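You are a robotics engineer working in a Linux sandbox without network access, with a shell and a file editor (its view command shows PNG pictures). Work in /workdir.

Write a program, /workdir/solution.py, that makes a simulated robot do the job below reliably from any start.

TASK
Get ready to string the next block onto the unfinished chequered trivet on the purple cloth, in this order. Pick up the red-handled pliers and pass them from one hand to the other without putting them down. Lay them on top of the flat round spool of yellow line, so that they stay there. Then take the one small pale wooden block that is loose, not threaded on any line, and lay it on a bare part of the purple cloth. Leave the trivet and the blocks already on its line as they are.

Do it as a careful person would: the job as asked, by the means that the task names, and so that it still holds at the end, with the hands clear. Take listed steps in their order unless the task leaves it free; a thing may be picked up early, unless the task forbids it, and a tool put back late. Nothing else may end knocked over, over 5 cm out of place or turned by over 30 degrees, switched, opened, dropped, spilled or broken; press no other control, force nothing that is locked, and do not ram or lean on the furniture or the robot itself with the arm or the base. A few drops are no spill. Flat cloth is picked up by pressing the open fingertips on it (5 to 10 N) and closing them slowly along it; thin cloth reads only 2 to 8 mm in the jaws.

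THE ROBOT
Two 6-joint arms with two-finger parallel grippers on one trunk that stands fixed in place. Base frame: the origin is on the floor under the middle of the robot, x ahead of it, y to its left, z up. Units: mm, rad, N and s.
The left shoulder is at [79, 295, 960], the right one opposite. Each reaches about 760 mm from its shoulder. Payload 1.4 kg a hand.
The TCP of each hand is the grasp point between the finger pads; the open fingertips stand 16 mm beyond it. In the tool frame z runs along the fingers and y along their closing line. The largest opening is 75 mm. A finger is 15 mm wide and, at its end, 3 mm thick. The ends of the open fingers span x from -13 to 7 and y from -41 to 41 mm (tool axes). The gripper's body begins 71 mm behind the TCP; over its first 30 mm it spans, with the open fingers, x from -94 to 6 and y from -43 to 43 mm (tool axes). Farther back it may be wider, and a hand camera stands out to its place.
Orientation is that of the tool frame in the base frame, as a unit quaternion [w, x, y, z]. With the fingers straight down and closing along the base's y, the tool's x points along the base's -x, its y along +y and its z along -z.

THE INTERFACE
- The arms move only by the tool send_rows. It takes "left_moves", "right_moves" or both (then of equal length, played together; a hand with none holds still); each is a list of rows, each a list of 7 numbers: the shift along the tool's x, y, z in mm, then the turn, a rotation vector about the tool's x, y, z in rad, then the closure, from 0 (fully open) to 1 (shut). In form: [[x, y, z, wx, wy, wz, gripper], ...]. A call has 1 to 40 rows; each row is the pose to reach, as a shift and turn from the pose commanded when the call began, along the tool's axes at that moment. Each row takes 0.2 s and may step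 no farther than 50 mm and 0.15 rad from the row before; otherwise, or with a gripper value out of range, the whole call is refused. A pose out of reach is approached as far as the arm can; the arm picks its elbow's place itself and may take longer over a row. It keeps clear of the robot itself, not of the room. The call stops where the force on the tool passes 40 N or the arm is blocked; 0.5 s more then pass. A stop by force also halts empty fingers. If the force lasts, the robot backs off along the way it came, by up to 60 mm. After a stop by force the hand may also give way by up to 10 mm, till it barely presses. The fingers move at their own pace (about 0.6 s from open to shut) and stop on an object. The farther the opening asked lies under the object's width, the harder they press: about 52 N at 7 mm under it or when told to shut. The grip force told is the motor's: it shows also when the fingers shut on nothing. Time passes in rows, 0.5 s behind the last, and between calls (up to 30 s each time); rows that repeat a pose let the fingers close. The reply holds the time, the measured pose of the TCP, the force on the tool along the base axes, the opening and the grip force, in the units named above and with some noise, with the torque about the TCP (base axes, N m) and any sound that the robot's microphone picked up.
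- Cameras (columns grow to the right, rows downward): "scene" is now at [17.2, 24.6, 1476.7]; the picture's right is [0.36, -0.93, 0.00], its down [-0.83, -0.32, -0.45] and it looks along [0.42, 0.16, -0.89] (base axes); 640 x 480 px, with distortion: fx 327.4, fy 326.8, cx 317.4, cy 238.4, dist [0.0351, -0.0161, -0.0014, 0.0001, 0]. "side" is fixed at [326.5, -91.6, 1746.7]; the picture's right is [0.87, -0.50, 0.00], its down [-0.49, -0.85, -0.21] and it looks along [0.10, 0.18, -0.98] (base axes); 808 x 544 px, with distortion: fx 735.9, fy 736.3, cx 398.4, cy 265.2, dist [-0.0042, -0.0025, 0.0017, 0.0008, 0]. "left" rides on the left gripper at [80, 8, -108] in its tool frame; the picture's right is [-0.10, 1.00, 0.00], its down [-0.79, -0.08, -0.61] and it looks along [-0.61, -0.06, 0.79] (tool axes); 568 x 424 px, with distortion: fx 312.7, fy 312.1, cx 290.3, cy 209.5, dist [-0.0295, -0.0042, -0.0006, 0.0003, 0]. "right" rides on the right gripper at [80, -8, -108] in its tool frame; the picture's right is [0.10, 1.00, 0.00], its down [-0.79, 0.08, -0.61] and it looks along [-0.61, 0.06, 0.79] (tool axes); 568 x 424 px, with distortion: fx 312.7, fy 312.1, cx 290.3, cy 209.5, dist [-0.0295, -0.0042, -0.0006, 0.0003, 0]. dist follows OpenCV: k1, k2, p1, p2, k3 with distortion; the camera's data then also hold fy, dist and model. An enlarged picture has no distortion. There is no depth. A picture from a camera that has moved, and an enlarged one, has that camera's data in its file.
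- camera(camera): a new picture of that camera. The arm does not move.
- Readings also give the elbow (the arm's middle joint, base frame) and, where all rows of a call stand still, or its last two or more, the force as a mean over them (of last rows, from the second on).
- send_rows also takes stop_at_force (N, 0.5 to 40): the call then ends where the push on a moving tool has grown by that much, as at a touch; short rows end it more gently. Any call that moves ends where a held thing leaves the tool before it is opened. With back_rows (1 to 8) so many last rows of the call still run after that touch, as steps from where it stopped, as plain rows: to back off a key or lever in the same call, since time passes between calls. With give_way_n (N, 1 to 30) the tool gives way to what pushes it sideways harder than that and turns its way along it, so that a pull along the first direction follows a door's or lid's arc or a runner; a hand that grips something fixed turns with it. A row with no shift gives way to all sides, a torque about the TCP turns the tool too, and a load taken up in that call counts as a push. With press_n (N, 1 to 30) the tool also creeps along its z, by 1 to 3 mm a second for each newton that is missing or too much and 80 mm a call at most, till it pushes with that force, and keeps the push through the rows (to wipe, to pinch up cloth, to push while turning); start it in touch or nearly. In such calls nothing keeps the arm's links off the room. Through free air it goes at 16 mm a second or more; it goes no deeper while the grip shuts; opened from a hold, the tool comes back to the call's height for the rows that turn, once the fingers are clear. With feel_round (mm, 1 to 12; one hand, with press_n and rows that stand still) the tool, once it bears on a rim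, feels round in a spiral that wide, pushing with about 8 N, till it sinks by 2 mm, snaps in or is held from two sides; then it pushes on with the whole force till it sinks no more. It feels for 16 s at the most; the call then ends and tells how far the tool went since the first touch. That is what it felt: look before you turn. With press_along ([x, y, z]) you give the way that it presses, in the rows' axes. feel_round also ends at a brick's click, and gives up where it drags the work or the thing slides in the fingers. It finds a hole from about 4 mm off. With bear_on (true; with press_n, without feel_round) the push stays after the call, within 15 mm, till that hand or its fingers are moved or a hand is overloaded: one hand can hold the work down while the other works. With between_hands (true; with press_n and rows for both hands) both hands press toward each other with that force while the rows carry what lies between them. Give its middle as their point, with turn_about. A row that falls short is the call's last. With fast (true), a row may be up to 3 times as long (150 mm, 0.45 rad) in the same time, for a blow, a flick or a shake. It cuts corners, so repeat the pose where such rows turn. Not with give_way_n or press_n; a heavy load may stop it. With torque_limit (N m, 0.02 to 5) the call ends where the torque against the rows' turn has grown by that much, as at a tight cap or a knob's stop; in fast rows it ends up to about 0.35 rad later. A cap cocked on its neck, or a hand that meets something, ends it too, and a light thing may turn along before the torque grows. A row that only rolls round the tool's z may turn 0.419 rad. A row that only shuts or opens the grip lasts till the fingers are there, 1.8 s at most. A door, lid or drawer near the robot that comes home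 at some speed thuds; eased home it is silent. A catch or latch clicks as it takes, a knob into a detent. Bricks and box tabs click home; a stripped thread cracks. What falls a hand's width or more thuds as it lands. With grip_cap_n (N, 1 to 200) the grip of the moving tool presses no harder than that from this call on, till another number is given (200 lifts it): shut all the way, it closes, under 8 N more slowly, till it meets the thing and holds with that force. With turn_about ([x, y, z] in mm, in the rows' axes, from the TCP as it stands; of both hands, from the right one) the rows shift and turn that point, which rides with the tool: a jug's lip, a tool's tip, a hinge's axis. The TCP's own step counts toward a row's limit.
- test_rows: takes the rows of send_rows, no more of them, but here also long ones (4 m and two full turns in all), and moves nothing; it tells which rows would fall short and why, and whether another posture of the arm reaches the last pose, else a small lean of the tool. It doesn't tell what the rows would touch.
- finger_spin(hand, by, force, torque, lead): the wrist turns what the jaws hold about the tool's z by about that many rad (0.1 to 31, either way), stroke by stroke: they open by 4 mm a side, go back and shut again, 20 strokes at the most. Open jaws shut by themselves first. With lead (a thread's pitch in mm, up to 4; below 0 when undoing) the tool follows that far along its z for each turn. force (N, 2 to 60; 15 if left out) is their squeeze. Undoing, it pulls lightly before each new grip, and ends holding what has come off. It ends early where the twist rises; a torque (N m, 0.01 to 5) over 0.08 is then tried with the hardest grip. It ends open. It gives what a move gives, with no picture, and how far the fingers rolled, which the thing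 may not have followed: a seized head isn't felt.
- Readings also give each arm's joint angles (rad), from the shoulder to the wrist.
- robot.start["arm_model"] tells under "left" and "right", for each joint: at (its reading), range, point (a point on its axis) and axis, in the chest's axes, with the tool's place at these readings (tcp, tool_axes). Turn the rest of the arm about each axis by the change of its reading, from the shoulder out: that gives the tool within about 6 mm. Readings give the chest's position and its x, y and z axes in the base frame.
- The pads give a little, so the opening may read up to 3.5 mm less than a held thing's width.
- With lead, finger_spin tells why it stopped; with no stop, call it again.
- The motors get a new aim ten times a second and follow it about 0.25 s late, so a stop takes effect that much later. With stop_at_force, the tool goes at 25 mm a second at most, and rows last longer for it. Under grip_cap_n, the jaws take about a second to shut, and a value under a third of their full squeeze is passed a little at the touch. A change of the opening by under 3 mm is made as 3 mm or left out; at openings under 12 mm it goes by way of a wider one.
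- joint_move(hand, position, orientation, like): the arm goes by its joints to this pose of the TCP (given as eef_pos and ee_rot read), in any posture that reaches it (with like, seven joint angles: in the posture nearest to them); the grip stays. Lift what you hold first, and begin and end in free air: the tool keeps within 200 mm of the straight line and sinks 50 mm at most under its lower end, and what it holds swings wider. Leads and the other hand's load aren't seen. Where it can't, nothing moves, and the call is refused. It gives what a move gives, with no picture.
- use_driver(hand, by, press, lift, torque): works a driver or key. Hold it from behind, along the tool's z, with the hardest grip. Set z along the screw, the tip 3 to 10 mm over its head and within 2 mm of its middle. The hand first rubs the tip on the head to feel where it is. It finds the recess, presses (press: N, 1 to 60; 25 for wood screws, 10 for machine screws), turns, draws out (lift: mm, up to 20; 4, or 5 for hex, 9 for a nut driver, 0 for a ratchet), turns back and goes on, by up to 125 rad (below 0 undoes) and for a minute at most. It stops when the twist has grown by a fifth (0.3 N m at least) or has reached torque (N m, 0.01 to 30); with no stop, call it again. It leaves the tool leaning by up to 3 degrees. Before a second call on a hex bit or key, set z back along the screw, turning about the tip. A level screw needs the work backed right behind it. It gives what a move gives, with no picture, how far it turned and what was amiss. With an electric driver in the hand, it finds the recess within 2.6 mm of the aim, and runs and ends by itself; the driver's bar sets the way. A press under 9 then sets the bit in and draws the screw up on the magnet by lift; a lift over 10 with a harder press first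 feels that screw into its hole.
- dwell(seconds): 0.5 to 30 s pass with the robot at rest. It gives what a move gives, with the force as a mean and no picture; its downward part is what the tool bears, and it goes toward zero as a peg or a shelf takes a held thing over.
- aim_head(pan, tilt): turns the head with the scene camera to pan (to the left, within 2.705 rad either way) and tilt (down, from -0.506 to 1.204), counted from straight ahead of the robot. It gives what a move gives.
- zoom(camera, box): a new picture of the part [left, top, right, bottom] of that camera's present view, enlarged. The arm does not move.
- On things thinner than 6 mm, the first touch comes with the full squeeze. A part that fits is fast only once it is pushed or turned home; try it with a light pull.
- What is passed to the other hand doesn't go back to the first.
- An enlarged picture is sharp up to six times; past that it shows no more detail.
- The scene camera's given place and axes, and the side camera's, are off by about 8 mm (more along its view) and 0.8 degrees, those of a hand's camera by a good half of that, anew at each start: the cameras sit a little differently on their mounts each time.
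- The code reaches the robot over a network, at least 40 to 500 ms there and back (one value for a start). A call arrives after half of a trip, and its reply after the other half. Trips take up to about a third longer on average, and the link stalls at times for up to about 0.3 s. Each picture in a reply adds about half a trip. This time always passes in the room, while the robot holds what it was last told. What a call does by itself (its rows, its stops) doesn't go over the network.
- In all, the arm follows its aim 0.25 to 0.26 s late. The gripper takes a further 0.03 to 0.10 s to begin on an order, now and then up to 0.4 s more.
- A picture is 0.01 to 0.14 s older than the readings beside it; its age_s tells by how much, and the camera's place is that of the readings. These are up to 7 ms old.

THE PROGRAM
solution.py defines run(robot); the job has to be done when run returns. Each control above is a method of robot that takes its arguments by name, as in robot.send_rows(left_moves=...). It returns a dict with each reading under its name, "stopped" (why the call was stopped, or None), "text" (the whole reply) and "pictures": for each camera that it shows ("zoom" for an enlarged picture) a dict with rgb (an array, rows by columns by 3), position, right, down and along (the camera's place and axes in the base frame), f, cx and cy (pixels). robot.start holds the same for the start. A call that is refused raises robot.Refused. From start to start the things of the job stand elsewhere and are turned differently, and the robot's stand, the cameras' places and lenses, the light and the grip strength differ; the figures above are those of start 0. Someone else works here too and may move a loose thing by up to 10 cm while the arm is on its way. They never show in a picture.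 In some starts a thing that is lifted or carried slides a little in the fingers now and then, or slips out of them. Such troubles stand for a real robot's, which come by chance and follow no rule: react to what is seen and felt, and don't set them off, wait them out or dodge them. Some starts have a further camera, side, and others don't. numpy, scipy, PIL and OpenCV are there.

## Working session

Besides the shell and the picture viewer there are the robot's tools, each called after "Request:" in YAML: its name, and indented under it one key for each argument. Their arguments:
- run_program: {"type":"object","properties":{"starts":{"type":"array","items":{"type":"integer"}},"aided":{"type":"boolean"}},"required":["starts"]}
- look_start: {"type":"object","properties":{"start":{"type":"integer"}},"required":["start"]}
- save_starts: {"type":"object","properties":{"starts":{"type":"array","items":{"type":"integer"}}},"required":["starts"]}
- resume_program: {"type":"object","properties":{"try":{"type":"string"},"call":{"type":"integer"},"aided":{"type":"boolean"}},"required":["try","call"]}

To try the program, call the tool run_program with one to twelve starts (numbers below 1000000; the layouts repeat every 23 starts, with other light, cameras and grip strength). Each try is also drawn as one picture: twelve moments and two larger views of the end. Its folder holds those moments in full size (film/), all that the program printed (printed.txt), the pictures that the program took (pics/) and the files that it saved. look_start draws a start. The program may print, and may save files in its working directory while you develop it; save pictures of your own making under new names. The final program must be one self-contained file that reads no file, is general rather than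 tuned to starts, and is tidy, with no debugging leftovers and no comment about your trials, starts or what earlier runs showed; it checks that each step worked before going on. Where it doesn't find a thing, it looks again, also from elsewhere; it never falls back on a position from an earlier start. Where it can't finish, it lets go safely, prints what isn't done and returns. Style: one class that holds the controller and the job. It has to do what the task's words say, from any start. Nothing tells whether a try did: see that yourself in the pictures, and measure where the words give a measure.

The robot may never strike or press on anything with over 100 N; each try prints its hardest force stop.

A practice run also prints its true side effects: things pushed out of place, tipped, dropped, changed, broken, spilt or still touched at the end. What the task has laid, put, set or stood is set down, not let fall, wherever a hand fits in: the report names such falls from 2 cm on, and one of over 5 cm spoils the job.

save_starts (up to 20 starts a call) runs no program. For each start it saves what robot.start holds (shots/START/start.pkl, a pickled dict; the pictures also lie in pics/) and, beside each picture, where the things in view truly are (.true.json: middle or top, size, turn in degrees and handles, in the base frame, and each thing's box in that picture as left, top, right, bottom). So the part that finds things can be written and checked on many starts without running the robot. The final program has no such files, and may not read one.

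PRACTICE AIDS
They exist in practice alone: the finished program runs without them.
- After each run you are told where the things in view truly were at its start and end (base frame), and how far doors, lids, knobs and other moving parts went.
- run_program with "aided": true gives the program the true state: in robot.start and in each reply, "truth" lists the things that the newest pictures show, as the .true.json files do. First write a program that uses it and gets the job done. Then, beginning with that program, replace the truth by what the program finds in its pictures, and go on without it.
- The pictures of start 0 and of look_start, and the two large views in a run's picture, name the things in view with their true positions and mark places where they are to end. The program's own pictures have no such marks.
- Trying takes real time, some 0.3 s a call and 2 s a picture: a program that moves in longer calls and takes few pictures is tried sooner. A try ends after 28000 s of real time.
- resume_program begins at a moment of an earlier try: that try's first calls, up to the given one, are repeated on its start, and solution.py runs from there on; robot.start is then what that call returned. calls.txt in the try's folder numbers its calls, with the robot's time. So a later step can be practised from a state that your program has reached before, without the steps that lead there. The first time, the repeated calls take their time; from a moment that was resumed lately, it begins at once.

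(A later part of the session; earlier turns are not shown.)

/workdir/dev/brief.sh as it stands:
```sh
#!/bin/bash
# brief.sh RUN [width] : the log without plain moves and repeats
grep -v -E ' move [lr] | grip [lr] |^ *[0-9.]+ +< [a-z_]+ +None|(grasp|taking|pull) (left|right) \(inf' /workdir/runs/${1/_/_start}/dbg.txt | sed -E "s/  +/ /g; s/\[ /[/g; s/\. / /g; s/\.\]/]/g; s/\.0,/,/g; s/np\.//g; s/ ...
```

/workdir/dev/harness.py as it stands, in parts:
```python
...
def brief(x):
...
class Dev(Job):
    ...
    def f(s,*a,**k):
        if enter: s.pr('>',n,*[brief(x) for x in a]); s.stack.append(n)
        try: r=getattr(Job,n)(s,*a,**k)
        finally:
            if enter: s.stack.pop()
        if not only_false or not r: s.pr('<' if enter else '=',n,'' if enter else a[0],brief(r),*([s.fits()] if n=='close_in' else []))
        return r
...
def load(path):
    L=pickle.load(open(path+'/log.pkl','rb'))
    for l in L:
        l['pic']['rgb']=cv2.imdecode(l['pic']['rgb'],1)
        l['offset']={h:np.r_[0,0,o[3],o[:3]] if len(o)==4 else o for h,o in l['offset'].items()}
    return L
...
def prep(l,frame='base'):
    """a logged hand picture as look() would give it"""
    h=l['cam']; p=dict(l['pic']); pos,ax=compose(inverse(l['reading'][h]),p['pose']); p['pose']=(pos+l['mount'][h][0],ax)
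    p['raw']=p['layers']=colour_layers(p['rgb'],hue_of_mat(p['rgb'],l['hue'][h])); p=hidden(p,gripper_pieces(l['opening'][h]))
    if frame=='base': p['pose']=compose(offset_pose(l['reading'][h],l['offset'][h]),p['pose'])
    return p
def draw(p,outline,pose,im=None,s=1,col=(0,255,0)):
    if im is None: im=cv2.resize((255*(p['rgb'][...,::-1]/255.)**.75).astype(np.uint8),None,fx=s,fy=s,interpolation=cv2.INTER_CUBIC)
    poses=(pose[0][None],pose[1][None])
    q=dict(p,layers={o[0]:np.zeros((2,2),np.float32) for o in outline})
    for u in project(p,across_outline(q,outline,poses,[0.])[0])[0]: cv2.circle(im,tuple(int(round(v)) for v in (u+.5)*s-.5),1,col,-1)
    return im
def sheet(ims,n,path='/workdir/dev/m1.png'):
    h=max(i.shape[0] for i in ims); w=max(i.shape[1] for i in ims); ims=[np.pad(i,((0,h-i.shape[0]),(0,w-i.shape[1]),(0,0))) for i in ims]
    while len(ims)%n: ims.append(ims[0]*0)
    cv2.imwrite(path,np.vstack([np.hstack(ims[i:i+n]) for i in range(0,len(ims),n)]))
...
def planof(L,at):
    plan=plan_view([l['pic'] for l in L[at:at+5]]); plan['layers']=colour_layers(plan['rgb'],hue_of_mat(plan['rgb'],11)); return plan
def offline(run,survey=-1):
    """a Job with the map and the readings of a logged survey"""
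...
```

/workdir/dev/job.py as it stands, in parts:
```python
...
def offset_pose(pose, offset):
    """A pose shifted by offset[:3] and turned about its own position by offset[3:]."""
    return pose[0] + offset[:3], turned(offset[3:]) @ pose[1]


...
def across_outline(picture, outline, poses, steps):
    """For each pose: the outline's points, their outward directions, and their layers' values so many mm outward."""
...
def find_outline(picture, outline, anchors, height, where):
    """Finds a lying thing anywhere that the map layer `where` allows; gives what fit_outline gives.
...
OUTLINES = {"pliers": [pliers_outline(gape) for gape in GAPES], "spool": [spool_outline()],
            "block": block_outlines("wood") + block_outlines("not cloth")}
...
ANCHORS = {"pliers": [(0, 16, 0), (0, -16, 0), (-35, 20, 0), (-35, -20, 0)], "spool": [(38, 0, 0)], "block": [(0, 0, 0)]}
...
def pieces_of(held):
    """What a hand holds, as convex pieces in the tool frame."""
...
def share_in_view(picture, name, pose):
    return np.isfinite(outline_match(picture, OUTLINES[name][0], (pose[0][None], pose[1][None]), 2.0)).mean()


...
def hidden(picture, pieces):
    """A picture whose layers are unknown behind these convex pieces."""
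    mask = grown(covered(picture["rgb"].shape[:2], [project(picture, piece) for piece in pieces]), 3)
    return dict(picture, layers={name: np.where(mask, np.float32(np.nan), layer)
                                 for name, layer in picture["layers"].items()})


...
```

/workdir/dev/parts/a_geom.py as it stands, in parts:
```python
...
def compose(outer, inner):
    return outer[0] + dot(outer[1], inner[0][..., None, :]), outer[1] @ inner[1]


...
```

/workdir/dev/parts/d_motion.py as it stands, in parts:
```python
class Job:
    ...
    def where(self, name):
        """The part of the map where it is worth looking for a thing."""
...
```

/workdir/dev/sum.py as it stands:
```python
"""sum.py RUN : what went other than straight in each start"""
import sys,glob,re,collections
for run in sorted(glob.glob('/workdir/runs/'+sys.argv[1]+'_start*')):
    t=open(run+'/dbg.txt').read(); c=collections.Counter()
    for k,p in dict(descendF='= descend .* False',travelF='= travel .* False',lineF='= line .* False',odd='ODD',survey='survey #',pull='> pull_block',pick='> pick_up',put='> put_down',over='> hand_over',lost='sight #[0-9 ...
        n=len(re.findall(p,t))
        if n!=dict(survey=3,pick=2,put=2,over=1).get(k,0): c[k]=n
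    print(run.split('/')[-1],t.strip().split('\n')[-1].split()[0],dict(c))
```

Request:
run_program:
  starts: [1,2,18,19,20,21,22]
  aided: true

```text
start 1: the program ran to its end; ended at 262 s after 101 calls; force stops 0; side effects: none; picture: runs/019_start1/film.png
truly, at the start (base frame, mm): pliers middle [231.0, 412.0, 768.0], turned 50.0 degrees; line spool middle [483.0, -91.0, 771.0], turned -12.0 degrees; pale wooden block middle [610.0, 89.0, 764.0], turned 79.0 degrees; microfibre cloth middle [491.0, 216.0, 761.0], its own corners [[456.0, 336.0, 762.0], [381.0, 153.0, 762.0], [527.0, 93.0, 762.0], [601.0, 282.0, 762.0]], 100% lying open; spool line middle [428.0, -64.0, 764.0]; block pair middle [427.0, 191.0, 767.0], turned to -0.1 degrees (shut 0.0, open 16.0); block pair middle [434.0, 216.0, 767.0], turned to -0.1 degrees (shut 0.0, open 16.0); block pair middle [442.0, 241.0, 767.0], turned to -1.5 degrees (shut 0.0, open 16.0); block pair middle [449.0, 265.0, 767.0], turned to 0.0 degrees (shut 0.0, open 16.0); inner strung block middle [452.0, 186.0, 766.0], turned -17.0 degrees; block pair middle [459.0, 208.0, 766.0], turned to -0.1 degrees (shut 0.0, open 16.0); block pair middle [457.0, 290.0, 767.0], turned to 0.1 degrees (shut 0.0, open 16.0); block pair middle [466.0, 233.0, 766.0], turned to -0.8 degrees (shut 0.0, open 16.0); outer strung block middle [446.0, 160.0, 766.0], turned -3.0 degrees; block pair middle [474.0, 258.0, 766.0], turned to 0.0 degrees (shut 0.0, open 16.0); working line middle [424.0, 116.0, 762.0]
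truly, at the end (base frame, mm): pliers middle [482.0, -100.0, 790.0], turned 130.0 degrees; line spool middle [483.0, -91.0, 771.0], turned -12.0 degrees; pale wooden block middle [502.0, 125.0, 767.0], turned 81.0 degrees; microfibre cloth middle [492.0, 215.0, 761.0], its own corners [[456.0, 336.0, 762.0], [386.0, 150.0, 762.0], [531.0, 94.0, 762.0], [601.0, 282.0, 762.0]], 100% lying open; spool line middle [429.0, -64.0, 764.0]; rubber stamp middle [682.0, -307.0, 797.0], turned -135.0 degrees; block pair middle [456.0, 290.0, 767.0], turned to 0.0 degrees (shut 0.0, open 16.0)
truly, parts that move: block pair turns from 0 (shut) to 16 (open) degrees: -0.1 at the start, -0.1 to -0.1 on the way, -0.1 at the end; block pair turns from 0 (shut) to 16 (open) degrees: -0.1 at the start, -0.1 to -0.1 on the way, -0.1 at the end; block pair turns from 0 (shut) to 16 (open) degrees: -1.5 at the start, -1.5 to -1.5 on the way, -1.5 at the end; block pair turns from 0 (shut) to 16 (open) degrees: 0 at the start, 0 to 0 on the way, 0 at the end; block pair turns from 0 (shut) to 16 (open) degrees: -0.1 at the start, -0.1 to -0.1 on the way, -0.1 at the end; block pair turns from 0 (shut) to 16 (open) degrees: 0.1 at the start, 0.1 to 0.1 on the way, 0.1 at the end; block pair turns from 0 (shut) to 16 (open) degrees: -0.8 at the start, -0.8 to -0.8 on the way, -0.8 at the end; block pair turns from 0 (shut) to 16 (open) degrees: 0 at the start, 0 to 0 on the way, 0 at the end

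start 2: the program ran to its end; ended at 286 s after 101 calls; force stops 0; side effects: none; picture: runs/019_start2/film.png
truly, at the start (base frame, mm): pliers middle [277.0, 325.0, 768.0], turned 122.0 degrees; line spool middle [589.0, -66.0, 771.0], turned -101.0 degrees; pale wooden block middle [643.0, 120.0, 764.0], turned -136.0 degrees; microfibre cloth middle [562.0, 216.0, 761.0], its own corners [[527.0, 336.0, 762.0], [452.0, 153.0, 762.0], [598.0, 93.0, 762.0], [672.0, 282.0, 762.0]], 100% lying open; block pair middle [497.0, 191.0, 767.0], turned to -0.0 degrees (shut 0.0, open 16.0); block pair middle [505.0, 216.0, 767.0], turned to -0.1 degrees (shut 0.0, open 16.0); working line middle [495.0, 116.0, 762.0]; outer strung block middle [517.0, 160.0, 766.0], turned -3.0 degrees; block pair middle [512.0, 241.0, 767.0], turned to -1.5 degrees (shut 0.0, open 16.0); inner strung block middle [523.0, 186.0, 766.0], turned -17.0 degrees; block pair middle [530.0, 208.0, 766.0], turned to -0.1 degrees (shut 0.0, open 16.0); block pair middle [520.0, 265.0, 767.0], turned to 0.0 degrees (shut 0.0, open 16.0); block pair middle [537.0, 233.0, 766.0], turned to -0.8 degrees (shut 0.0, open 16.0); block pair middle [547.0, 176.0, 766.0], turned to -0.1 degrees (shut 0.0, open 16.0); block pair middle [527.0, 290.0, 767.0], turned to 0.1 degrees (shut 0.0, open 16.0); block pair middle [554.0, 201.0, 766.0], turned to -0.1 degrees (shut 0.0, open 16.0)
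truly, at the end (base frame, mm): pliers middle [580.0, -59.0, 790.0], turned 10.0 degrees; line spool middle [590.0, -66.0, 771.0], turned -102.0 degrees; pale wooden block middle [574.0, 124.0, 767.0], turned -151.0 degrees; microfibre cloth middle [562.0, 216.0, 761.0], its own corners [[527.0, 336.0, 762.0], [454.0, 152.0, 762.0], [598.0, 93.0, 762.0], [672.0, 281.0, 762.0]], 100% lying open
truly, parts that move: block pair turns from 0 (shut) to 16 (open) degrees: -0 at the start, -0 to -0 on the way, -0 at the end; block pair turns from 0 (shut) to 16 (open) degrees: -0.1 at the start, -0.1 to -0 on the way, -0 at the end; block pair turns from 0 (shut) to 16 (open) degrees: -1.5 at the start, -1.5 to -1.5 on the way, -1.5 at the end; block pair turns from 0 (shut) to 16 (open) degrees: -0.1 at the start, -0.1 to -0 on the way, -0 at the end; block pair turns from 0 (shut) to 16 (open) degrees: 0 at the start, 0 to 0.1 on the way, 0.1 at the end; block pair turns from 0 (shut) to 16 (open) degrees: -0.8 at the start, -0.8 to -0.8 on the way, -0.8 at the end; block pair turns from 0 (shut) to 16 (open) degrees: -0.1 at the start, -0.1 to -0 on the way, -0 at the end; block pair turns from 0 (shut) to 16 (open) degrees: 0.1 at the start, 0.1 to 0.1 on the way, 0.1 at the end

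start 18: the program ran to its end; ended at 312 s after 115 calls; force stops 0; side effects: none; picture: runs/019_start18/film.png
truly, at the start (base frame, mm): pliers middle [227.0, 465.0, 768.0], turned 40.0 degrees; line spool middle [536.0, -27.0, 771.0], turned -126.0 degrees; pale wooden block middle [715.0, 108.0, 764.0], turned 119.0 degrees; microfibre cloth middle [527.0, 251.0, 761.0], its own corners [[492.0, 372.0, 762.0], [416.0, 188.0, 762.0], [562.0, 129.0, 762.0], [636.0, 317.0, 762.0]], 100% lying open; threading needle middle [483.0, 69.0, 761.0], turned -35.0 degrees; working line middle [459.0, 152.0, 762.0]; block pair middle [492.0, 325.0, 767.0], turned to 0.1 degrees (shut 0.0, open 16.0); block pair middle [484.0, 301.0, 767.0], turned to 0.0 degrees (shut 0.0, open 16.0); block pair middle [517.0, 318.0, 766.0], turned to 0.1 degrees (shut 0.0, open 16.0); block pair middle [477.0, 276.0, 767.0], turned to -1.5 degrees (shut 0.0, open 16.0); spool line middle [582.0, 13.0, 764.0]; block pair middle [509.0, 293.0, 766.0], turned to 0.0 degrees (shut 0.0, open 16.0); outer strung block middle [481.0, 196.0, 766.0], turned -3.0 degrees; block pair middle [541.0, 310.0, 766.0], turned to 0.1 degrees (shut 0.0, open 16.0); block pair middle [469.0, 251.0, 767.0], turned to -0.1 degrees (shut 0.0, open 16.0); block pair middle [462.0, 227.0, 767.0], turned to -0.1 degrees (shut 0.0, open 16.0)
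truly, at the end (base frame, mm): pliers middle [525.0, -29.0, 790.0], turned 58.0 degrees; line spool middle [537.0, -26.0, 771.0], turned -126.0 degrees; pale wooden block middle [538.0, 160.0, 767.0], turned 125.0 degrees; microfibre cloth middle [527.0, 251.0, 761.0], its own corners [[492.0, 372.0, 762.0], [419.0, 187.0, 762.0], [563.0, 129.0, 762.0], [636.0, 317.0, 762.0]], 100% lying open
truly, parts that move: block pair turns from 0 (shut) to 16 (open) degrees: 0.1 at the start, 0.1 to 0.1 on the way, 0.1 at the end; block pair turns from 0 (shut) to 16 (open) degrees: 0 at the start, 0 to 0.1 on the way, 0.1 at the end; block pair turns from 0 (shut) to 16 (open) degrees: 0.1 at the start, 0.1 to 0.1 on the way, 0.1 at the end; block pair turns from 0 (shut) to 16 (open) degrees: -1.5 at the start, -1.5 to -1.5 on the way, -1.5 at the end; block pair turns from 0 (shut) to 16 (open) degrees: 0 at the start, 0 to 0 on the way, 0 at the end; block pair turns from 0 (shut) to 16 (open) degrees: 0.1 at the start, 0.1 to 0.1 on the way, 0.1 at the end; block pair turns from 0 (shut) to 16 (open) degrees: -0.1 at the start, -0.1 to -0 on the way, -0 at the end; block pair turns from 0 (shut) to 16 (open) degrees: -0.1 at the start, -0.1 to -0 on the way, -0 at the end

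start 19: the program ran to its end; ended at 253 s after 98 calls; force stops 0; side effects: none; picture: runs/019_start19/film.png
truly, at the start (base frame, mm): pliers middle [285.0, 385.0, 768.0], turned -177.0 degrees; line spool middle [509.0, -78.0, 771.0], turned 167.0 degrees; pale wooden block middle [602.0, 44.0, 764.0], turned -143.0 degrees; microfibre cloth middle [491.0, 216.0, 761.0], its own corners [[456.0, 336.0, 762.0], [381.0, 153.0, 762.0], [527.0, 93.0, 762.0], [601.0, 282.0, 762.0]], 100% lying open; block pair middle [427.0, 191.0, 767.0], turned to -0.1 degrees (shut 0.0, open 16.0); block pair middle [434.0, 216.0, 767.0], turned to -0.1 degrees (shut 0.0, open 16.0); working line middle [424.0, 116.0, 762.0]; outer strung block middle [446.0, 160.0, 766.0], turned -3.0 degrees; block pair middle [442.0, 241.0, 767.0], turned to -1.5 degrees (shut 0.0, open 16.0); inner strung block middle [452.0, 186.0, 766.0], turned -17.0 degrees; block pair middle [459.0, 208.0, 766.0], turned to -0.1 degrees (shut 0.0, open 16.0); block pair middle [449.0, 265.0, 767.0], turned to 0.0 degrees (shut 0.0, open 16.0); block pair middle [466.0, 233.0, 766.0], turned to -0.8 degrees (shut 0.0, open 16.0); block pair middle [476.0, 176.0, 766.0], turned to -0.1 degrees (shut 0.0, open 16.0); threading needle middle [447.0, 34.0, 761.0], turned -35.0 degrees; block pair middle [484.0, 201.0, 766.0], turned to -0.1 degrees (shut 0.0, open 16.0)
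truly, at the end (base frame, mm): pliers middle [507.0, -68.0, 790.0], turned -22.0 degrees; line spool middle [509.0, -78.0, 771.0], turned 167.0 degrees; pale wooden block middle [503.0, 128.0, 767.0], turned -132.0 degrees; microfibre cloth middle [492.0, 216.0, 761.0], its own corners [[456.0, 336.0, 762.0], [383.0, 152.0, 762.0], [528.0, 94.0, 762.0], [601.0, 282.0, 762.0]], 100% lying open; block pair middle [457.0, 290.0, 767.0], turned to 0.1 degrees (shut 0.0, open 16.0); spool line middle [564.0, -105.0, 764.0]; block pair middle [449.0, 265.0, 767.0], turned to 0.1 degrees (shut 0.0, open 16.0); rubber stamp middle [682.0, -307.0, 797.0], turned -135.0 degrees; block pair middle [442.0, 241.0, 767.0], turned to -1.5 degrees (shut 0.0, open 16.0)
truly, parts that move: block pair turns from 0 (shut) to 16 (open) degrees: -0.1 at the start, -0.1 to -0 on the way, -0 at the end; block pair turns from 0 (shut) to 16 (open) degrees: -0.1 at the start, -0.1 to -0 on the way, -0 at the end; block pair turns from 0 (shut) to 16 (open) degrees: -1.5 at the start, -1.5 to -1.5 on the way, -1.5 at the end; block pair turns from 0 (shut) to 16 (open) degrees: -0.1 at the start, -0.1 to -0 on the way, -0 at the end; block pair turns from 0 (shut) to 16 (open) degrees: 0 at the start, 0 to 0.1 on the way, 0.1 at the end; block pair turns from 0 (shut) to 16 (open) degrees: -0.8 at the start, -0.8 to -0.8 on the way, -0.8 at the end; block pair turns from 0 (shut) to 16 (open) degrees: -0.1 at the start, -0.1 to -0 on the way, -0 at the end; block pair turns from 0 (shut) to 16 (open) degrees: -0.1 at the start, -0.1 to -0 on the way, -0 at the end

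start 20: the program ran to its end; ended at 314 s after 117 calls; force stops 0; side effects: none; picture: runs/019_start20/film.png
truly, at the start (base frame, mm): pliers middle [333.0, 372.0, 768.0], turned 155.0 degrees; line spool middle [552.0, -94.0, 771.0], turned 142.0 degrees; pale wooden block middle [714.0, 142.0, 764.0], turned -103.0 degrees; microfibre cloth middle [562.0, 216.0, 761.0], its own corners [[527.0, 336.0, 762.0], [452.0, 153.0, 762.0], [598.0, 93.0, 762.0], [672.0, 282.0, 762.0]], 100% lying open; block pair middle [497.0, 191.0, 767.0], turned to -0.1 degrees (shut 0.0, open 16.0); working line middle [495.0, 116.0, 762.0]; block pair middle [505.0, 216.0, 767.0], turned to -0.1 degrees (shut 0.0, open 16.0); outer strung block middle [516.0, 160.0, 766.0], turned -3.0 degrees; inner strung block middle [523.0, 186.0, 766.0], turned -17.0 degrees; block pair middle [512.0, 241.0, 767.0], turned to -1.5 degrees (shut 0.0, open 16.0); block pair middle [530.0, 208.0, 766.0], turned to -0.1 degrees (shut 0.0, open 16.0); block pair middle [520.0, 265.0, 767.0], turned to 0.0 degrees (shut 0.0, open 16.0); block pair middle [547.0, 176.0, 766.0], turned to -0.1 degrees (shut 0.0, open 16.0); block pair middle [537.0, 233.0, 766.0], turned to -0.8 degrees (shut 0.0, open 16.0); block pair middle [554.0, 201.0, 766.0], turned to -0.1 degrees (shut 0.0, open 16.0); block pair middle [527.0, 290.0, 767.0], turned to 0.1 degrees (shut 0.0, open 16.0)
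truly, at the end (base frame, mm): pliers middle [556.0, -101.0, 790.0], turned 131.0 degrees; line spool middle [554.0, -94.0, 771.0], turned 143.0 degrees; pale wooden block middle [579.0, 128.0, 767.0], turned -86.0 degrees; microfibre cloth middle [562.0, 216.0, 761.0], its own corners [[527.0, 336.0, 762.0], [452.0, 153.0, 762.0], [598.0, 93.0, 762.0], [672.0, 282.0, 762.0]], 100% lying open; spool line middle [592.0, -141.0, 764.0]
truly, parts that move: block pair turns from 0 (shut) to 16 (open) degrees: -0.1 at the start, -0.1 to -0.1 on the way, -0.1 at the end; block pair turns from 0 (shut) to 16 (open) degrees: -0.1 at the start, -0.1 to -0.1 on the way, -0.1 at the end; block pair turns from 0 (shut) to 16 (open) degrees: -1.5 at the start, -1.5 to -1.5 on the way, -1.5 at the end; block pair turns from 0 (shut) to 16 (open) degrees: -0.1 at the start, -0.1 to -0.1 on the way, -0.1 at the end; block pair turns from 0 (shut) to 16 (open) degrees: 0 at the start, 0 to 0 on the way, 0 at the end; block pair turns from 0 (shut) to 16 (open) degrees: -0.1 at the start, -0.1 to -0.1 on the way, -0.1 at the end; block pair turns from 0 (shut) to 16 (open) degrees: -0.8 at the start, -0.8 to -0.8 on the way, -0.8 at the end; block pair turns from 0 (shut) to 16 (open) degrees: -0.1 at the start, -0.1 to -0.1 on the way, -0.1 at the end

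start 21: the program ran to its end; ended at 413 s after 158 calls; force stops 0; side effects: none; picture: runs/019_start21/film.png
truly, at the start (base frame, mm): pliers middle [324.0, 428.0, 768.0], turned 139.0 degrees; line spool middle [487.0, 13.0, 771.0], turned 139.0 degrees; pale wooden block middle [674.0, 79.0, 764.0], turned -177.0 degrees; microfibre cloth middle [491.0, 286.0, 761.0], its own corners [[456.0, 407.0, 762.0], [381.0, 224.0, 762.0], [527.0, 164.0, 762.0], [601.0, 352.0, 762.0]], 100% lying open; block pair middle [427.0, 262.0, 767.0], turned to -0.1 degrees (shut 0.0, open 16.0); block pair middle [434.0, 287.0, 767.0], turned to -0.1 degrees (shut 0.0, open 16.0); block pair middle [442.0, 311.0, 767.0], turned to -1.5 degrees (shut 0.0, open 16.0); inner strung block middle [452.0, 257.0, 766.0], turned -17.0 degrees; outer strung block middle [446.0, 231.0, 766.0], turned -3.0 degrees; block pair middle [459.0, 279.0, 766.0], turned to -0.1 degrees (shut 0.0, open 16.0); block pair middle [449.0, 336.0, 767.0], turned to 0.0 degrees (shut 0.0, open 16.0); working line middle [424.0, 187.0, 762.0]; block pair middle [466.0, 304.0, 766.0], turned to -0.8 degrees (shut 0.0, open 16.0); block pair middle [456.0, 361.0, 767.0], turned to 0.1 degrees (shut 0.0, open 16.0); block pair middle [476.0, 247.0, 766.0], turned to -0.1 degrees (shut 0.0, open 16.0); block pair middle [474.0, 329.0, 766.0], turned to 0.0 degrees (shut 0.0, open 16.0)
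truly, at the end (base frame, mm): pliers middle [479.0, 23.0, 790.0], turned 20.0 degrees; line spool middle [488.0, 14.0, 771.0], turned 138.0 degrees; pale wooden block middle [510.0, 195.0, 767.0], turned 171.0 degrees; microfibre cloth middle [492.0, 286.0, 761.0], its own corners [[456.0, 407.0, 762.0], [385.0, 222.0, 762.0], [529.0, 164.0, 762.0], [601.0, 352.0, 762.0]], 100% lying open; block pair middle [456.0, 361.0, 767.0], turned to 0.0 degrees (shut 0.0, open 16.0); block pair middle [449.0, 336.0, 767.0], turned to 0.1 degrees (shut 0.0, open 16.0); block pair middle [442.0, 311.0, 767.0], turned to -1.5 degrees (shut 0.0, open 16.0); block pair middle [434.0, 287.0, 767.0], turned to -0.0 degrees (shut 0.0, open 16.0); block pair middle [481.0, 353.0, 766.0], turned to 0.0 degrees (shut 0.0, open 16.0); block pair middle [474.0, 329.0, 766.0], turned to 0.0 degrees (shut 0.0, open 16.0); block pair middle [427.0, 262.0, 767.0], turned to -0.0 degrees (shut 0.0, open 16.0); block pair middle [466.0, 304.0, 766.0], turned to -0.8 degrees (shut 0.0, open 16.0); rubber stamp middle [682.0, -237.0, 797.0], turned -135.0 degrees; spool line middle [522.0, -36.0, 764.0]; block pair middle [459.0, 279.0, 766.0], turned to -0.0 degrees (shut 0.0, open 16.0)
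truly, parts that move: block pair turns from 0 (shut) to 16 (open) degrees: -0.1 at the start, -0.1 to -0 on the way, -0 at the end; block pair turns from 0 (shut) to 16 (open) degrees: -0.1 at the start, -0.1 to -0 on the way, -0 at the end; block pair turns from 0 (shut) to 16 (open) degrees: -1.5 at the start, -1.5 to -1.5 on the way, -1.5 at the end; block pair turns from 0 (shut) to 16 (open) degrees: -0.1 at the start, -0.1 to -0 on the way, -0 at the end; block pair turns from 0 (shut) to 16 (open) degrees: 0 at the start, 0 to 0.1 on the way, 0.1 at the end; block pair turns from 0 (shut) to 16 (open) degrees: -0.8 at the start, -0.8 to -0.8 on the way, -0.8 at the end; block pair turns from 0 (shut) to 16 (open) degrees: 0.1 at the start, 0 to 0.1 on the way, 0 at the end; block pair turns from 0 (shut) to 16 (open) degrees: -0.1 at the start, -0.1 to -0 on the way, -0 at the end

start 22: the program ran to its end; ended at 306 s after 107 calls; force stops 0; side effects: none; picture: runs/019_start22/film.png
truly, at the start (base frame, mm): pliers middle [206.0, 435.0, 768.0], turned -22.0 degrees; line spool middle [583.0, -22.0, 771.0], turned -38.0 degrees; pale wooden block middle [535.0, 62.0, 764.0], turned 169.0 degrees; microfibre cloth middle [527.0, 251.0, 761.0], its own corners [[492.0, 372.0, 762.0], [416.0, 188.0, 762.0], [562.0, 129.0, 762.0], [636.0, 317.0, 762.0]], 100% lying open; threading needle middle [483.0, 69.0, 761.0], turned -35.0 degrees; block pair middle [492.0, 325.0, 767.0], turned to 0.1 degrees (shut 0.0, open 16.0); spool line middle [545.0, 25.0, 764.0]; working line middle [459.0, 152.0, 762.0]; block pair middle [484.0, 301.0, 767.0], turned to 0.0 degrees (shut 0.0, open 16.0); block pair middle [517.0, 318.0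, 766.0], turned to 0.1 degrees (shut 0.0, open 16.0); block pair middle [477.0, 276.0, 767.0], turned to -1.5 degrees (shut 0.0, open 16.0); block pair middle [509.0, 293.0, 766.0], turned to 0.0 degrees (shut 0.0, open 16.0); block pair middle [541.0, 310.0, 766.0], turned to 0.1 degrees (shut 0.0, open 16.0); block pair middle [469.0, 251.0, 767.0], turned to -0.1 degrees (shut 0.0, open 16.0); outer strung block middle [481.0, 196.0, 766.0], turned -3.0 degrees; block pair middle [502.0, 268.0, 766.0], turned to -0.8 degrees (shut 0.0, open 16.0)
truly, at the end (base frame, mm): pliers middle [570.0, -25.0, 790.0], turned 50.0 degrees; line spool middle [583.0, -22.0, 771.0], turned -37.0 degrees; pale wooden block middle [540.0, 163.0, 766.0], turned 167.0 degrees; microfibre cloth middle [527.0, 251.0, 761.0], its own corners [[492.0, 372.0, 762.0], [417.0, 188.0, 762.0], [563.0, 129.0, 762.0], [636.0, 317.0, 762.0]], 100% lying open; block pair middle [492.0, 325.0, 767.0], turned to 0.1 degrees (shut 0.0, open 16.0); block pair middle [484.0, 301.0, 767.0], turned to 0.1 degrees (shut 0.0, open 16.0); block pair middle [477.0, 276.0, 767.0], turned to -1.5 degrees (shut 0.0, open 16.0)
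truly, parts that move: block pair turns from 0 (shut) to 16 (open) degrees: 0.1 at the start, 0.1 to 0.1 on the way, 0.1 at the end; block pair turns from 0 (shut) to 16 (open) degrees: 0 at the start, 0 to 0.1 on the way, 0.1 at the end; block pair turns from 0 (shut) to 16 (open) degrees: 0.1 at the start, 0.1 to 0.1 on the way, 0.1 at the end; block pair turns from 0 (shut) to 16 (open) degrees: -1.5 at the start, -1.5 to -1.5 on the way, -1.5 at the end; block pair turns from 0 (shut) to 16 (open) degrees: 0 at the start, 0 to 0 on the way, 0 at the end; block pair turns from 0 (shut) to 16 (open) degrees: 0.1 at the start, 0.1 to 0.1 on the way, 0.1 at the end; block pair turns from 0 (shut) to 16 (open) degrees: -0.1 at the start, -0.1 to -0.1 on the way, -0.1 at the end; block pair turns from 0 (shut) to 16 (open) degrees: -0.8 at the start, -0.8 to -0.8 on the way, -0.8 at the end
```

```bash
cd /workdir; python dev/sum.py 019; cat dev/t11.py | head -30; dev/brief.sh 019_21 170 | grep -v "= taking\|= pliers_grasp\|= laying\|block_grasp" | cut -c1-160
```

```text
019_start1 261.6 {}
019_start18 311.0 {'pull': 1}
019_start19 252.6 {}
019_start2 285.1 {}
019_start20 313.8 {'odd': 1, 'pull': 1}
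019_start21 411.3 {'descendF': 4, 'survey': 7, 'put': 6, 'lost': 4}
019_start22 303.9 {'survey': 4}
import sys; sys.path.insert(0,'/workdir/dev')
from harness import *
import glob
for run in sorted(glob.glob('/workdir/runs/'+sys.argv[1]+'_start*')):
    L=pickle.load(open(run+'/log.pkl','rb')); M=pickle.load(open(run+'/moves.pkl','rb')); out=[]
    for m in M:
        if not m['learn']:
            l=[l for l in L if l['cam']==m['hand'] and np.allclose(l['reading'][m['hand']][0],m['read'][0],atol=.5)]
            if l:
                l=l[0]; h=m['hand']; t=offset_pose(l['reading'][h],l['offset'][h]); out.append('%s%s %.1f'%(h[0],(m['load'] or '-')[0],placed(t,fingertips(l['opening'][h]))[:,2].min()-760))
    print(run[-10:],out[:8],{h[0]:(v[0].round(1).tolist(),round(float(v[1]),2)) for h,v in L[-1]['mount'].items()})
 0 > pass_pliers
 15 survey #2 {pliers: [315 419 768 ]@138, spool: [482 16 782 ]@60, block: [666 80 764 ]@0, cloth: [499 199 762 ]@0} yaw 45 {pliers: False, block: False} ..
 15 > pick_up left pliers pliers_grasp 200
 39 sight #7 l pliers [319 427 768 ]@138 0.97/0.48 off [0 0 -2] [-1 -0 -3.3] true [324, 428, 768.0]@139
 42 sight #8 l pliers [319 429 768 ]@139 0.97/0.48 off [0 0 -2] [-1 0 -3.5] true [324, 428, 768.0]@139
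 46 sight #9 l pliers [318 430 768 ]@139 0.96/0.50 off [0 0 -2] [-1 0 -3.6] true [324, 428, 768.0]@139
 50 sight #10 l pliers [318 431 768 ]@139 0.94/0.52 off [0 0 -2] [-1 -0 -3.4] true [324, 428, 768.0]@139
 56 held #11 l [46 -1 0.6] x [-0.99 0.03 0.14] z [-0.14 0 -0.99] 0.97/0.39
 56 < pick_up True
 56 > hand_over left right
 57 = meeting left [608 136 893.8] z(-66,98)
 79 held #12 l [47 -3 1.5] x [-0.99 0.01 0.14] z [-0.14 0.01 -0.99] ..
 94 > close_in right [-26 0 4.9] z(0,21) [568 115 888.5] z(-74,97)
 119 < close_in [-21 -0 13.4] z(179,21) ..
 124 held #17 r [-21 -0 11.3] x [-0.94 0.01 0.35] z [-0.35 0 -0.94] ..
 124 > lay_pliers
 124 > put_down right spool
 152 held #18 r [-20 0 13.1] x [-0.93 0.02 0.37] z [-0.37 -0.01 -0.93] ..
 152 sight #18 r spool [482 16 782 ]@60 .. off [-3 3 1] [-0 -0 0.5] true [487, 13, 771.0]@139
 159 held #19 r [-20 0 12.8] x [-0.93 0.02 0.37] z [-0.37 -0.01 -0.93] ..
 159 sight #19 r spool [482 16 782 ]@60 .. off [-3 3 2] [-0 -0 0.6] true [487, 13, 771.0]@139
 166 held #20 r [-20 0 13 ] x [-0.93 0.03 0.37] z [-0.37 -0.02 -0.93] ..
 166 sight #20 r spool None .. off [-3 3 2] [-1 -0 0.5] true [487, 13, 771.0]@139
 166 = descend right False
 172 > lay_pliers
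 173 survey #21 {pliers: None, spool: None, block: [667 81 764 ]@10, cloth: [499 199 762 ]@0} yaw 45 {pliers: False, block: False} ..
 182 held #26 r [-21 0 13.7] x [-0.93 0.03 0.38] z [-0.38 -0.02 -0.93] 1.00/0.85
 182 > put_down right spool
 191 held #27 r [-20 0 13.5] x [-0.92 0.02 0.38] z [-0.38 -0.01 -0.92] ..
 191 sight #27 r spool [481 12 782 ]@130 .. off [-5 3 1] [-0 -0 0.8] true [487, 13, 771.0]@139
 198 held #28 r [-20 0 13.2] x [-0.92 0.03 0.38] z [-0.38 -0.01 -0.92] ..
 198 sight #28 r spool [481 12 782 ]@130 .. off [-5 3 1] [-0 -0 0.4] true [487, 13, 771.0]@139
 205 held #29 r [-20 0 13.2] x [-0.92 0.03 0.39] z [-0.39 -0.02 -0.92] ..
 205 sight #29 r spool None .. off [-5 3 1] [-0 -0 0.5] true [487, 13, 771.0]@139
 205 = descend right False
 211 > lay_pliers
 212 survey #30 {pliers: None, spool: None, block: [666 81 764 ]@0, cloth: [499 199 762 ]@0} yaw 45 {pliers: False, block: False} ..
 220 held #35 r [-21 1 13.6] x [-0.92 0.03 0.39] z [-0.39 -0.02 -0.92] 0.98/0.84
 220 > put_down right spool
 227 held #36 r [-20 0 13.7] x [-0.92 0.03 0.39] z [-0.39 -0.01 -0.92] ..
 227 sight #36 r spool [478 12 782 ]@140 .. off [-7 2 1] [-0 -0 0.5] true [487, 13, 771.0]@139
 234 held #37 r [-20 0 13.4] x [-0.92 0.03 0.39] z [-0.39 -0.01 -0.92] ..
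 234 sight #37 r spool [478 12 782 ]@140 .. off [-7 2 1] [-0 -0 0.3] true [487, 13, 771.0]@139
 241 held #38 r [-20 0 14.1] x [-0.92 0.03 0 ] z [-0 -0.01 -0.92] ..
 241 sight #38 r spool None .. off [-7 2 2] [-0 -0 0.5] true [487, 13, 771.0]@139
 241 = descend right False
 247 > lay_pliers
 248 survey #39 {pliers: None, spool: None, block: [665 83 764 ]@29, cloth: [499 199 762 ]@0} yaw 45 {pliers: False, block: False} ..
 257 held #44 r [-21 1 15 ] x [-0.92 0.03 0 ] z [-0 -0.02 -0.92] 0.99/0.84
 257 > put_down right spool
 263 held #45 r [-20 0 14.5] x [-0.91 0.03 0 ] z [-0.41 -0.02 -0.91] 0.96/0.85
 263 sight #45 r spool [477 11 782 ]@110 0.96/0.85 0.52/0.54 off [-8 1 -0] [-0 -0 0.5] true [487, 13, 771.0]@139
 266 held #46 r [-20 0 13.9] x [-0.91 0.03 0 ] z [-0 -0.03 -0.91] 0.98/0.84
 266 sight #46 r spool [477 11 782 ]@110 .. off [-8 1 2] [-1 -0 0.7] true [487, 13, 771.0]@139
 270 held #47 r [-20 0 14 ] x [-0.91 0.03 0 ] z [-0.41 -0.02 -0.91] 0.96/0.85
 270 sight #47 r spool None .. off [-8 1 2] [-1 -0 0.6] true [487, 13, 771.0]@139
 270 = descend right False
 273 > lay_pliers
 274 survey #48 {pliers: None, spool: None, block: [666 81 764 ]@1, cloth: [499 199 762 ]@0} yaw 45 {pliers: False, block: False} ..
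 284 held #53 r [-21 1 15.2] x [-0.91 0.03 0.41] z [-0.41 -0.03 -0.91] 0.99/0.84
 284 > put_down right spool
 290 held #54 r [-20 1 14.3] x [-0.91 0.03 0.41] z [-0.41 -0.02 -0.91] ..
 290 sight #54 r spool [476 11 782 ]@-140 .. off [-8 1 -1] [-0 -0 0.4] true [487, 13, 771.0]@139
 296 held #55 r [-20 0 14.4] x [-0.91 0.03 0.41] z [-0.41 -0.02 -0.91] ..
 296 sight #55 r spool [476 11 782 ]@-140 .. off [-8 1 1] [-0 -0 0.3] true [487, 13, 771.0]@139
 303 held #56 r [-20 1 14.2] x [-0.91 0.03 0.42] z [-0.42 -0.02 -0.91] ..
 303 sight #56 r spool [476 11 782 ]@-140 .. off [-8 1 1] [-0 -0 0.5] true [487, 13, 771.0]@139
 311 held #57 r [-19 0 14 ] x [-0.91 0.03 0.42] z [-0.42 -0.02 -0.91] ..
 311 sight #57 r spool [476 11 782 ]@-140 .. off [-8 1 2] [-0 -0 0.7] true [488, 14, 771.0]@138
 325 < put_down [469 9 795.8] z(-113,180)
 335 survey #59 {pliers: [475 18 790 ]@20, spool: [483 16 782 ]@80, block: [667 81 764 ]@-0, cloth: [499 199 762 ]@0} yaw 45 {pliers: True_, block: False} ..
 335 > lay_block
 356 sight #64 l block [667 81 764 ]@4 0.91/1.00 off [-5 10 -6] [2 0 -3 ] true [674, 79, 764.0]@-177
 359 sight #65 l block [668 84 764 ]@2 0.91/1.00 off [-5 10 -6] [3 -0 -3.1] true [674, 79, 764.0]@-177
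 363 sight #66 l block [667 85 764 ]@1 0.87/1.00 off [-5 10 -6] [3 -0 -3 ] true [674, 79, 764.0]@-177
 366 sight #67 l block [667 86 764 ]@0 .. off [-5 10 -5] [3 -0 -2.5] true [674, 79, 764.0]@-177
 373 < pick_up True
 373 > put_down left cloth
 381 sight #69 l cloth [499 199 762 ]@0 off [-5 2 -3] [2 -0 -2.5] 
 384 sight #70 l cloth [499 199 762 ]@0 off [-7 4 -3] [2 -0 -2.4] 
 387 sight #71 l cloth [499 199 762 ]@0 off [-7 4 -3] [2 -0 -2.5] 
 391 sight #72 l cloth [499 199 762 ]@0 off [-10 4 -3] [2 0 -3.5] 
 400 < put_down [500 197 765.6] z(132,179)
 411 survey #74 {pliers: [475 18 790 ]@20, spool: [483 16 782 ]@70, block: [506 197 764 ]@-9, cloth: [499 199 762 ]@0} yaw 45 {pliers: True_, block: False} ..
 411 > let_go
 411 END cpu 158 {pliers: True_, block: True_}
```

```bash
cd /workdir; grep -h ODD runs/019_start20/dbg.txt | cut -c1-250; grep -B6 -A3 ODD runs/019_start20/dbg.txt | cut -c1-130; dev/brief.sh 019_22 200 | grep "survey\|> " ; python - <<'E'
import sys; sys.path.insert(0,'/workdir/dev')
from harness import *
L=load('/workdir/runs/019_start21'); ims=[]
for i in (18,19,20):
    l=L[i]; p=prep(l,'tool'); p=hidden(p,pieces_of(l['held']['right'])); p['pose']=compose(offset_pose(l['reading']['right'],l['offset']['right']),p['pose'])
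    e=l['places']['spool']; ins=across_outline(p,OUTLINES['spool'][0],(e[0][None],e[1][None]),[-3.])[2]
    print(i,share_in_view(p,'spool',e),np.nanmean(ins),['%.2f/%.2f'%f[2][1:] for f in l['fits'] if f[1][0][0]=='line'])
    ims.append(draw(p,OUTLINES['spool'][0],e))
    ly=p['layers']['line']; ims.append(np.dstack([np.nan_to_num(ly,nan=.3)*255]*3).astype(np.uint8))
sheet(ims[0::2]+ims[1::2],3)
E
```

```text
 148.2    ODD False None ["left hand out of reach, approached as far as the arm can: row 1 (row 1: the arm can't take that pose from this posture; short by 0.0 mm and 0.052 rad)"] 74.5 [607.1, 12.8, 885.5]
 126.5    > close_in right [-20.8   0.    5. ] z(-180,14) x[-0.97  0.    0.24] [660.2   3.4 873.9] z(-91,94) x[-0.96  0.04  0.26]
 133.1     move r [632. -63. 893.] err [-1.3 -0.9 -3.7] [-0.   0.7  0.1] trim [ 1. -0.  2.] op 74.9 
 139.2     move r [641. -31. 901.] err [0.  0.6 2.3] [ 0.  -0.6 -0.1] trim [ 1. -1.  1.] op 74.9 
 144.6     move r [646.  -6. 892.] err [-0.3  0.2 -1.1] [-0.1  0.5  0.1] trim [ 1. -1.  1.] op 74.9 
 146.6     grip r (0) 52.9 52.8
 146.6    < close_in  [-21.    0.4  -0.6] z(2,14) x[-0.97  0.   -0.25] 1.00/0.83
 148.2    ODD False None ["left hand out of reach, approached as far as the arm can: row 1 (row 1: the arm can't take that pose fr
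 148.2    grip l (75.0) 74.5 0.0
 152.2    move r [635. -75. 896.] err [ 2.1 -1.6 -0.2] [ 0.2 -0.3 -0.4] trim [ 0. -0.  2.] op 52.9 
 152.2    held #18 r [-21.4   0.1  -1.6] x [-0.97  0.01 -0.25] z [ 0.25  0.02 -0.97] 0.99/0.67
 0 > pass_pliers
 16 survey #2 {pliers: None, spool: [555 -21 782 ]@90, block: [509 61 764 ]@-11, cloth: [512 162 762 ]@0} yaw 45 {pliers: False, block: False} ..
 33 survey #7 {pliers: None, spool: [555 -21 782 ]@60, block: [509 61 764 ]@167, cloth: [512 162 762 ]@0} yaw 45 {pliers: False, block: False} ..
 58 > pick_up left pliers pliers_grasp 200
 92 > hand_over left right
 133 > close_in right [-27 0 4.9] z(0,28) [557 99 909 ] z(-65,102)
 165 > lay_pliers
 165 > put_down right spool
 231 survey #29 {pliers: [549 -29 790 ]@50, spool: [555 -21 782 ]@140, block: [509 61 764 ]@167, cloth: [512 162 762 ]@0} yaw 45 {pliers: True_, block: False} ..
 231 > lay_block
 231 > pick_up left block block_grasp 25
 268 > put_down left cloth
 303 survey #44 {pliers: [549 -29 790 ]@50, spool: [555 -21 782 ]@140, block: [515 161 764 ]@165, cloth: [512 162 762 ]@0} yaw 45 {pliers: True_, block: False} ..
 303 > let_go
18 0.5729166666666666 0.47108024 ['0.54/0.60']
19 0.3854166666666667 0.26230958 ['0.25/0.39', '0.24/0.39', '0.09/0.51', '0.23/0.43']
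20 0.28125 0.10689611 ['0.12/0.27', '0.16/0.29', '0.08/0.49', '0.02/0.45']
```

View /workdir/dev/m1.png

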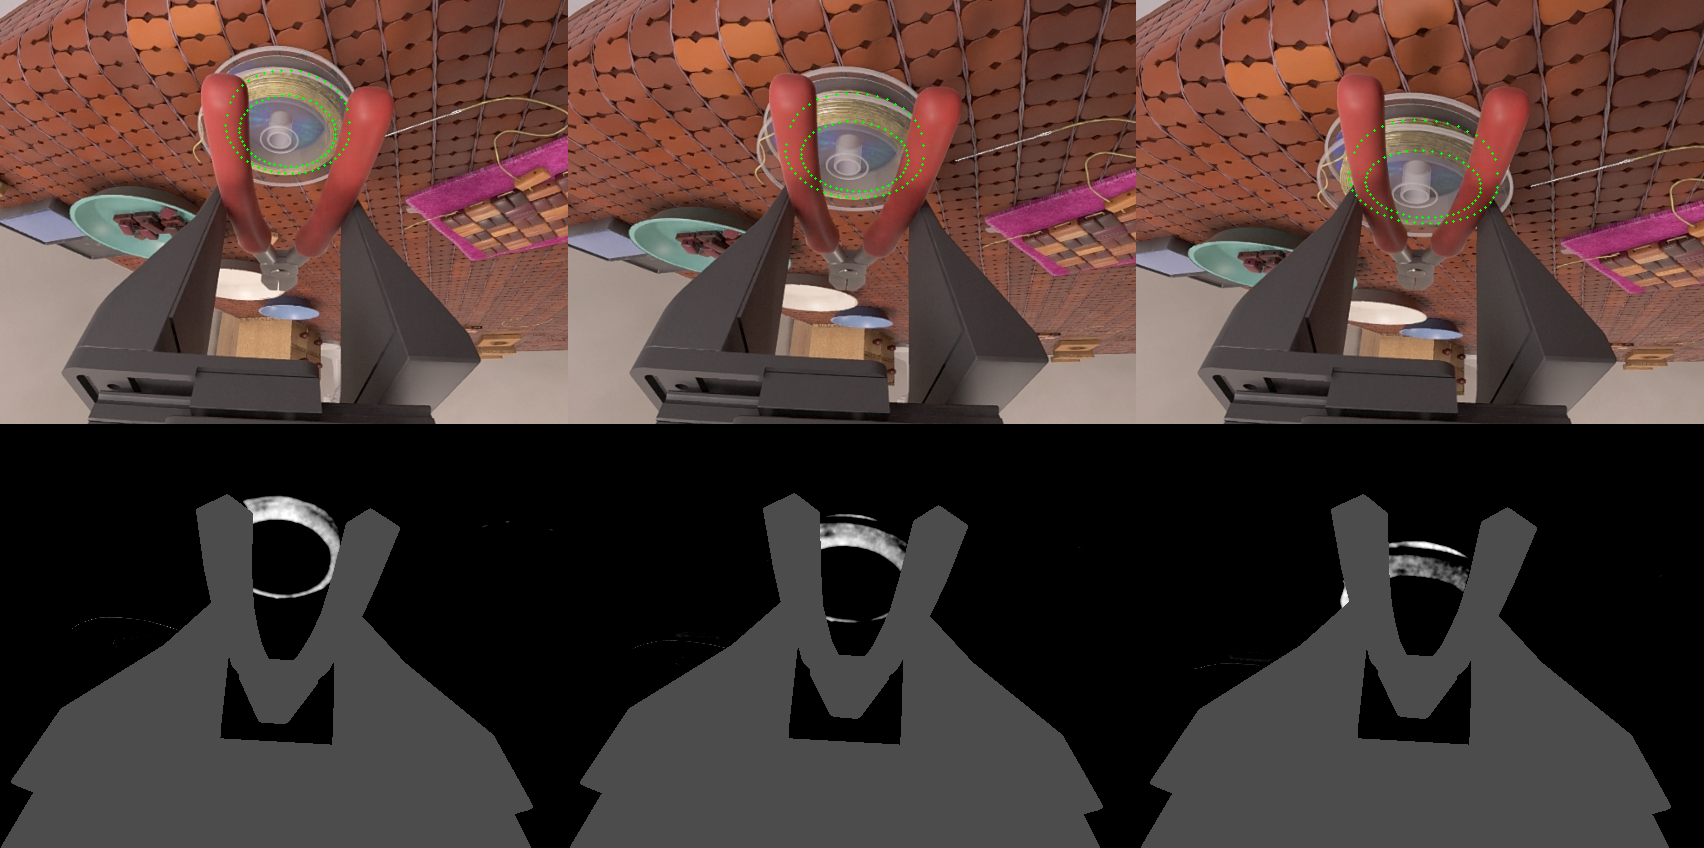

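```bash
cd /workdir; dev/brief.sh 019_22 200 | grep "sight" | cut -c1-150;  python - <<'E'
import sys; sys.path.insert(0,'/workdir/dev')
from harness import *
j=offline('019_22',0); L=j.L; p=planof(L,j.at)
fits=[find_outline(p,o,ANCHORS['pliers'],768,j.where('pliers')) for o in OUTLINES['pliers'][:1]]
print([(brief(f[0]),f[1:]) for f in fits])
im=draw(p,OUTLINES['pliers'][0],fits[0][0]); cv2.drawContours(im,cv2.findContours(j.where('pliers').astype(np.uint8),1,1)[0],-1,(255,255,0),1)
sheet([L[j.at]['pic']['rgb'][...,::-1].copy(),im[400:880,:500]],2)
E
```

```text
 76 sight #13 l pliers [206 444 768 ]@-22 0.94/0.51 off [0 0 0] [0 -0 3.9] true [206, 435, 768.0]@-22
 79 sight #14 l pliers [206 445 768 ]@-22 0.93/0.53 off [0 0 0] [0 -0 3.8] true [206, 435, 768.0]@-22
 83 sight #15 l pliers [206 445 768 ]@-22 0.89/0.52 off [0 0 0] [0 -0 3.8] true [206, 435, 768.0]@-22
 87 sight #16 l pliers [206 445 768 ]@-22 0.91/0.51 off [0 0 1] [0 -0 3.9] true [206, 435, 768.0]@-22
 197 sight #24 r spool [555 -21 782 ]@140 .. off [-24 -5 -8] [-1 2 0.2] true [583, -22, 771.0]@-38
 201 sight #25 r spool [555 -21 782 ]@140 .. off [-24 -5 -8] [-2 2 -0.6] true [583, -22, 771.0]@-38
 206 sight #26 r spool [555 -21 782 ]@140 .. off [-24 -5 -9] [-1 2 -0.3] true [583, -22, 771.0]@-38
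 210 sight #27 r spool [555 -21 782 ]@140 0.96/0.84 off [-24 -5 -7] [-1 2 0.2] true [583, -22, 771.0]@-37
 250 sight #34 l block [509 61 764 ]@172 0.98/1.00 off [-26 6 -4] [0 1 4.3] true [535, 62, 764.0]@169
 255 sight #35 l block [509 64 764 ]@170 0.99/1.00 off [-26 6 -5] [0 1 4.1] true [535, 62, 764.0]@169
 258 sight #36 l block [509 64 764 ]@172 0.97/1.00 off [-26 6 -5] [0 1 4.4] true [535, 62, 764.0]@169
 262 sight #37 l block [510 64 764 ]@175 0.95/1.00 off [-26 6 -5] [0 1 4.8] true [535, 62, 764.0]@169
 273 sight #39 l cloth [512 162 762 ]@0 off [-28 -0 -6] [-0 1 3.9] 
 276 sight #40 l cloth [512 162 762 ]@0 off [-28 -0 -6] [-0 1 3.8] 
 280 sight #41 l cloth [512 162 762 ]@0 off [-29 1 -5] [-0 1 3.9] 
 283 sight #42 l cloth [512 162 762 ]@0 off [-28 1 -6] [-0 1 4 ] 
[('[186.3 440.1 768. ]@-22', (np.float64(0.42237809462663906), np.float64(0.9719101123595506)))]
```

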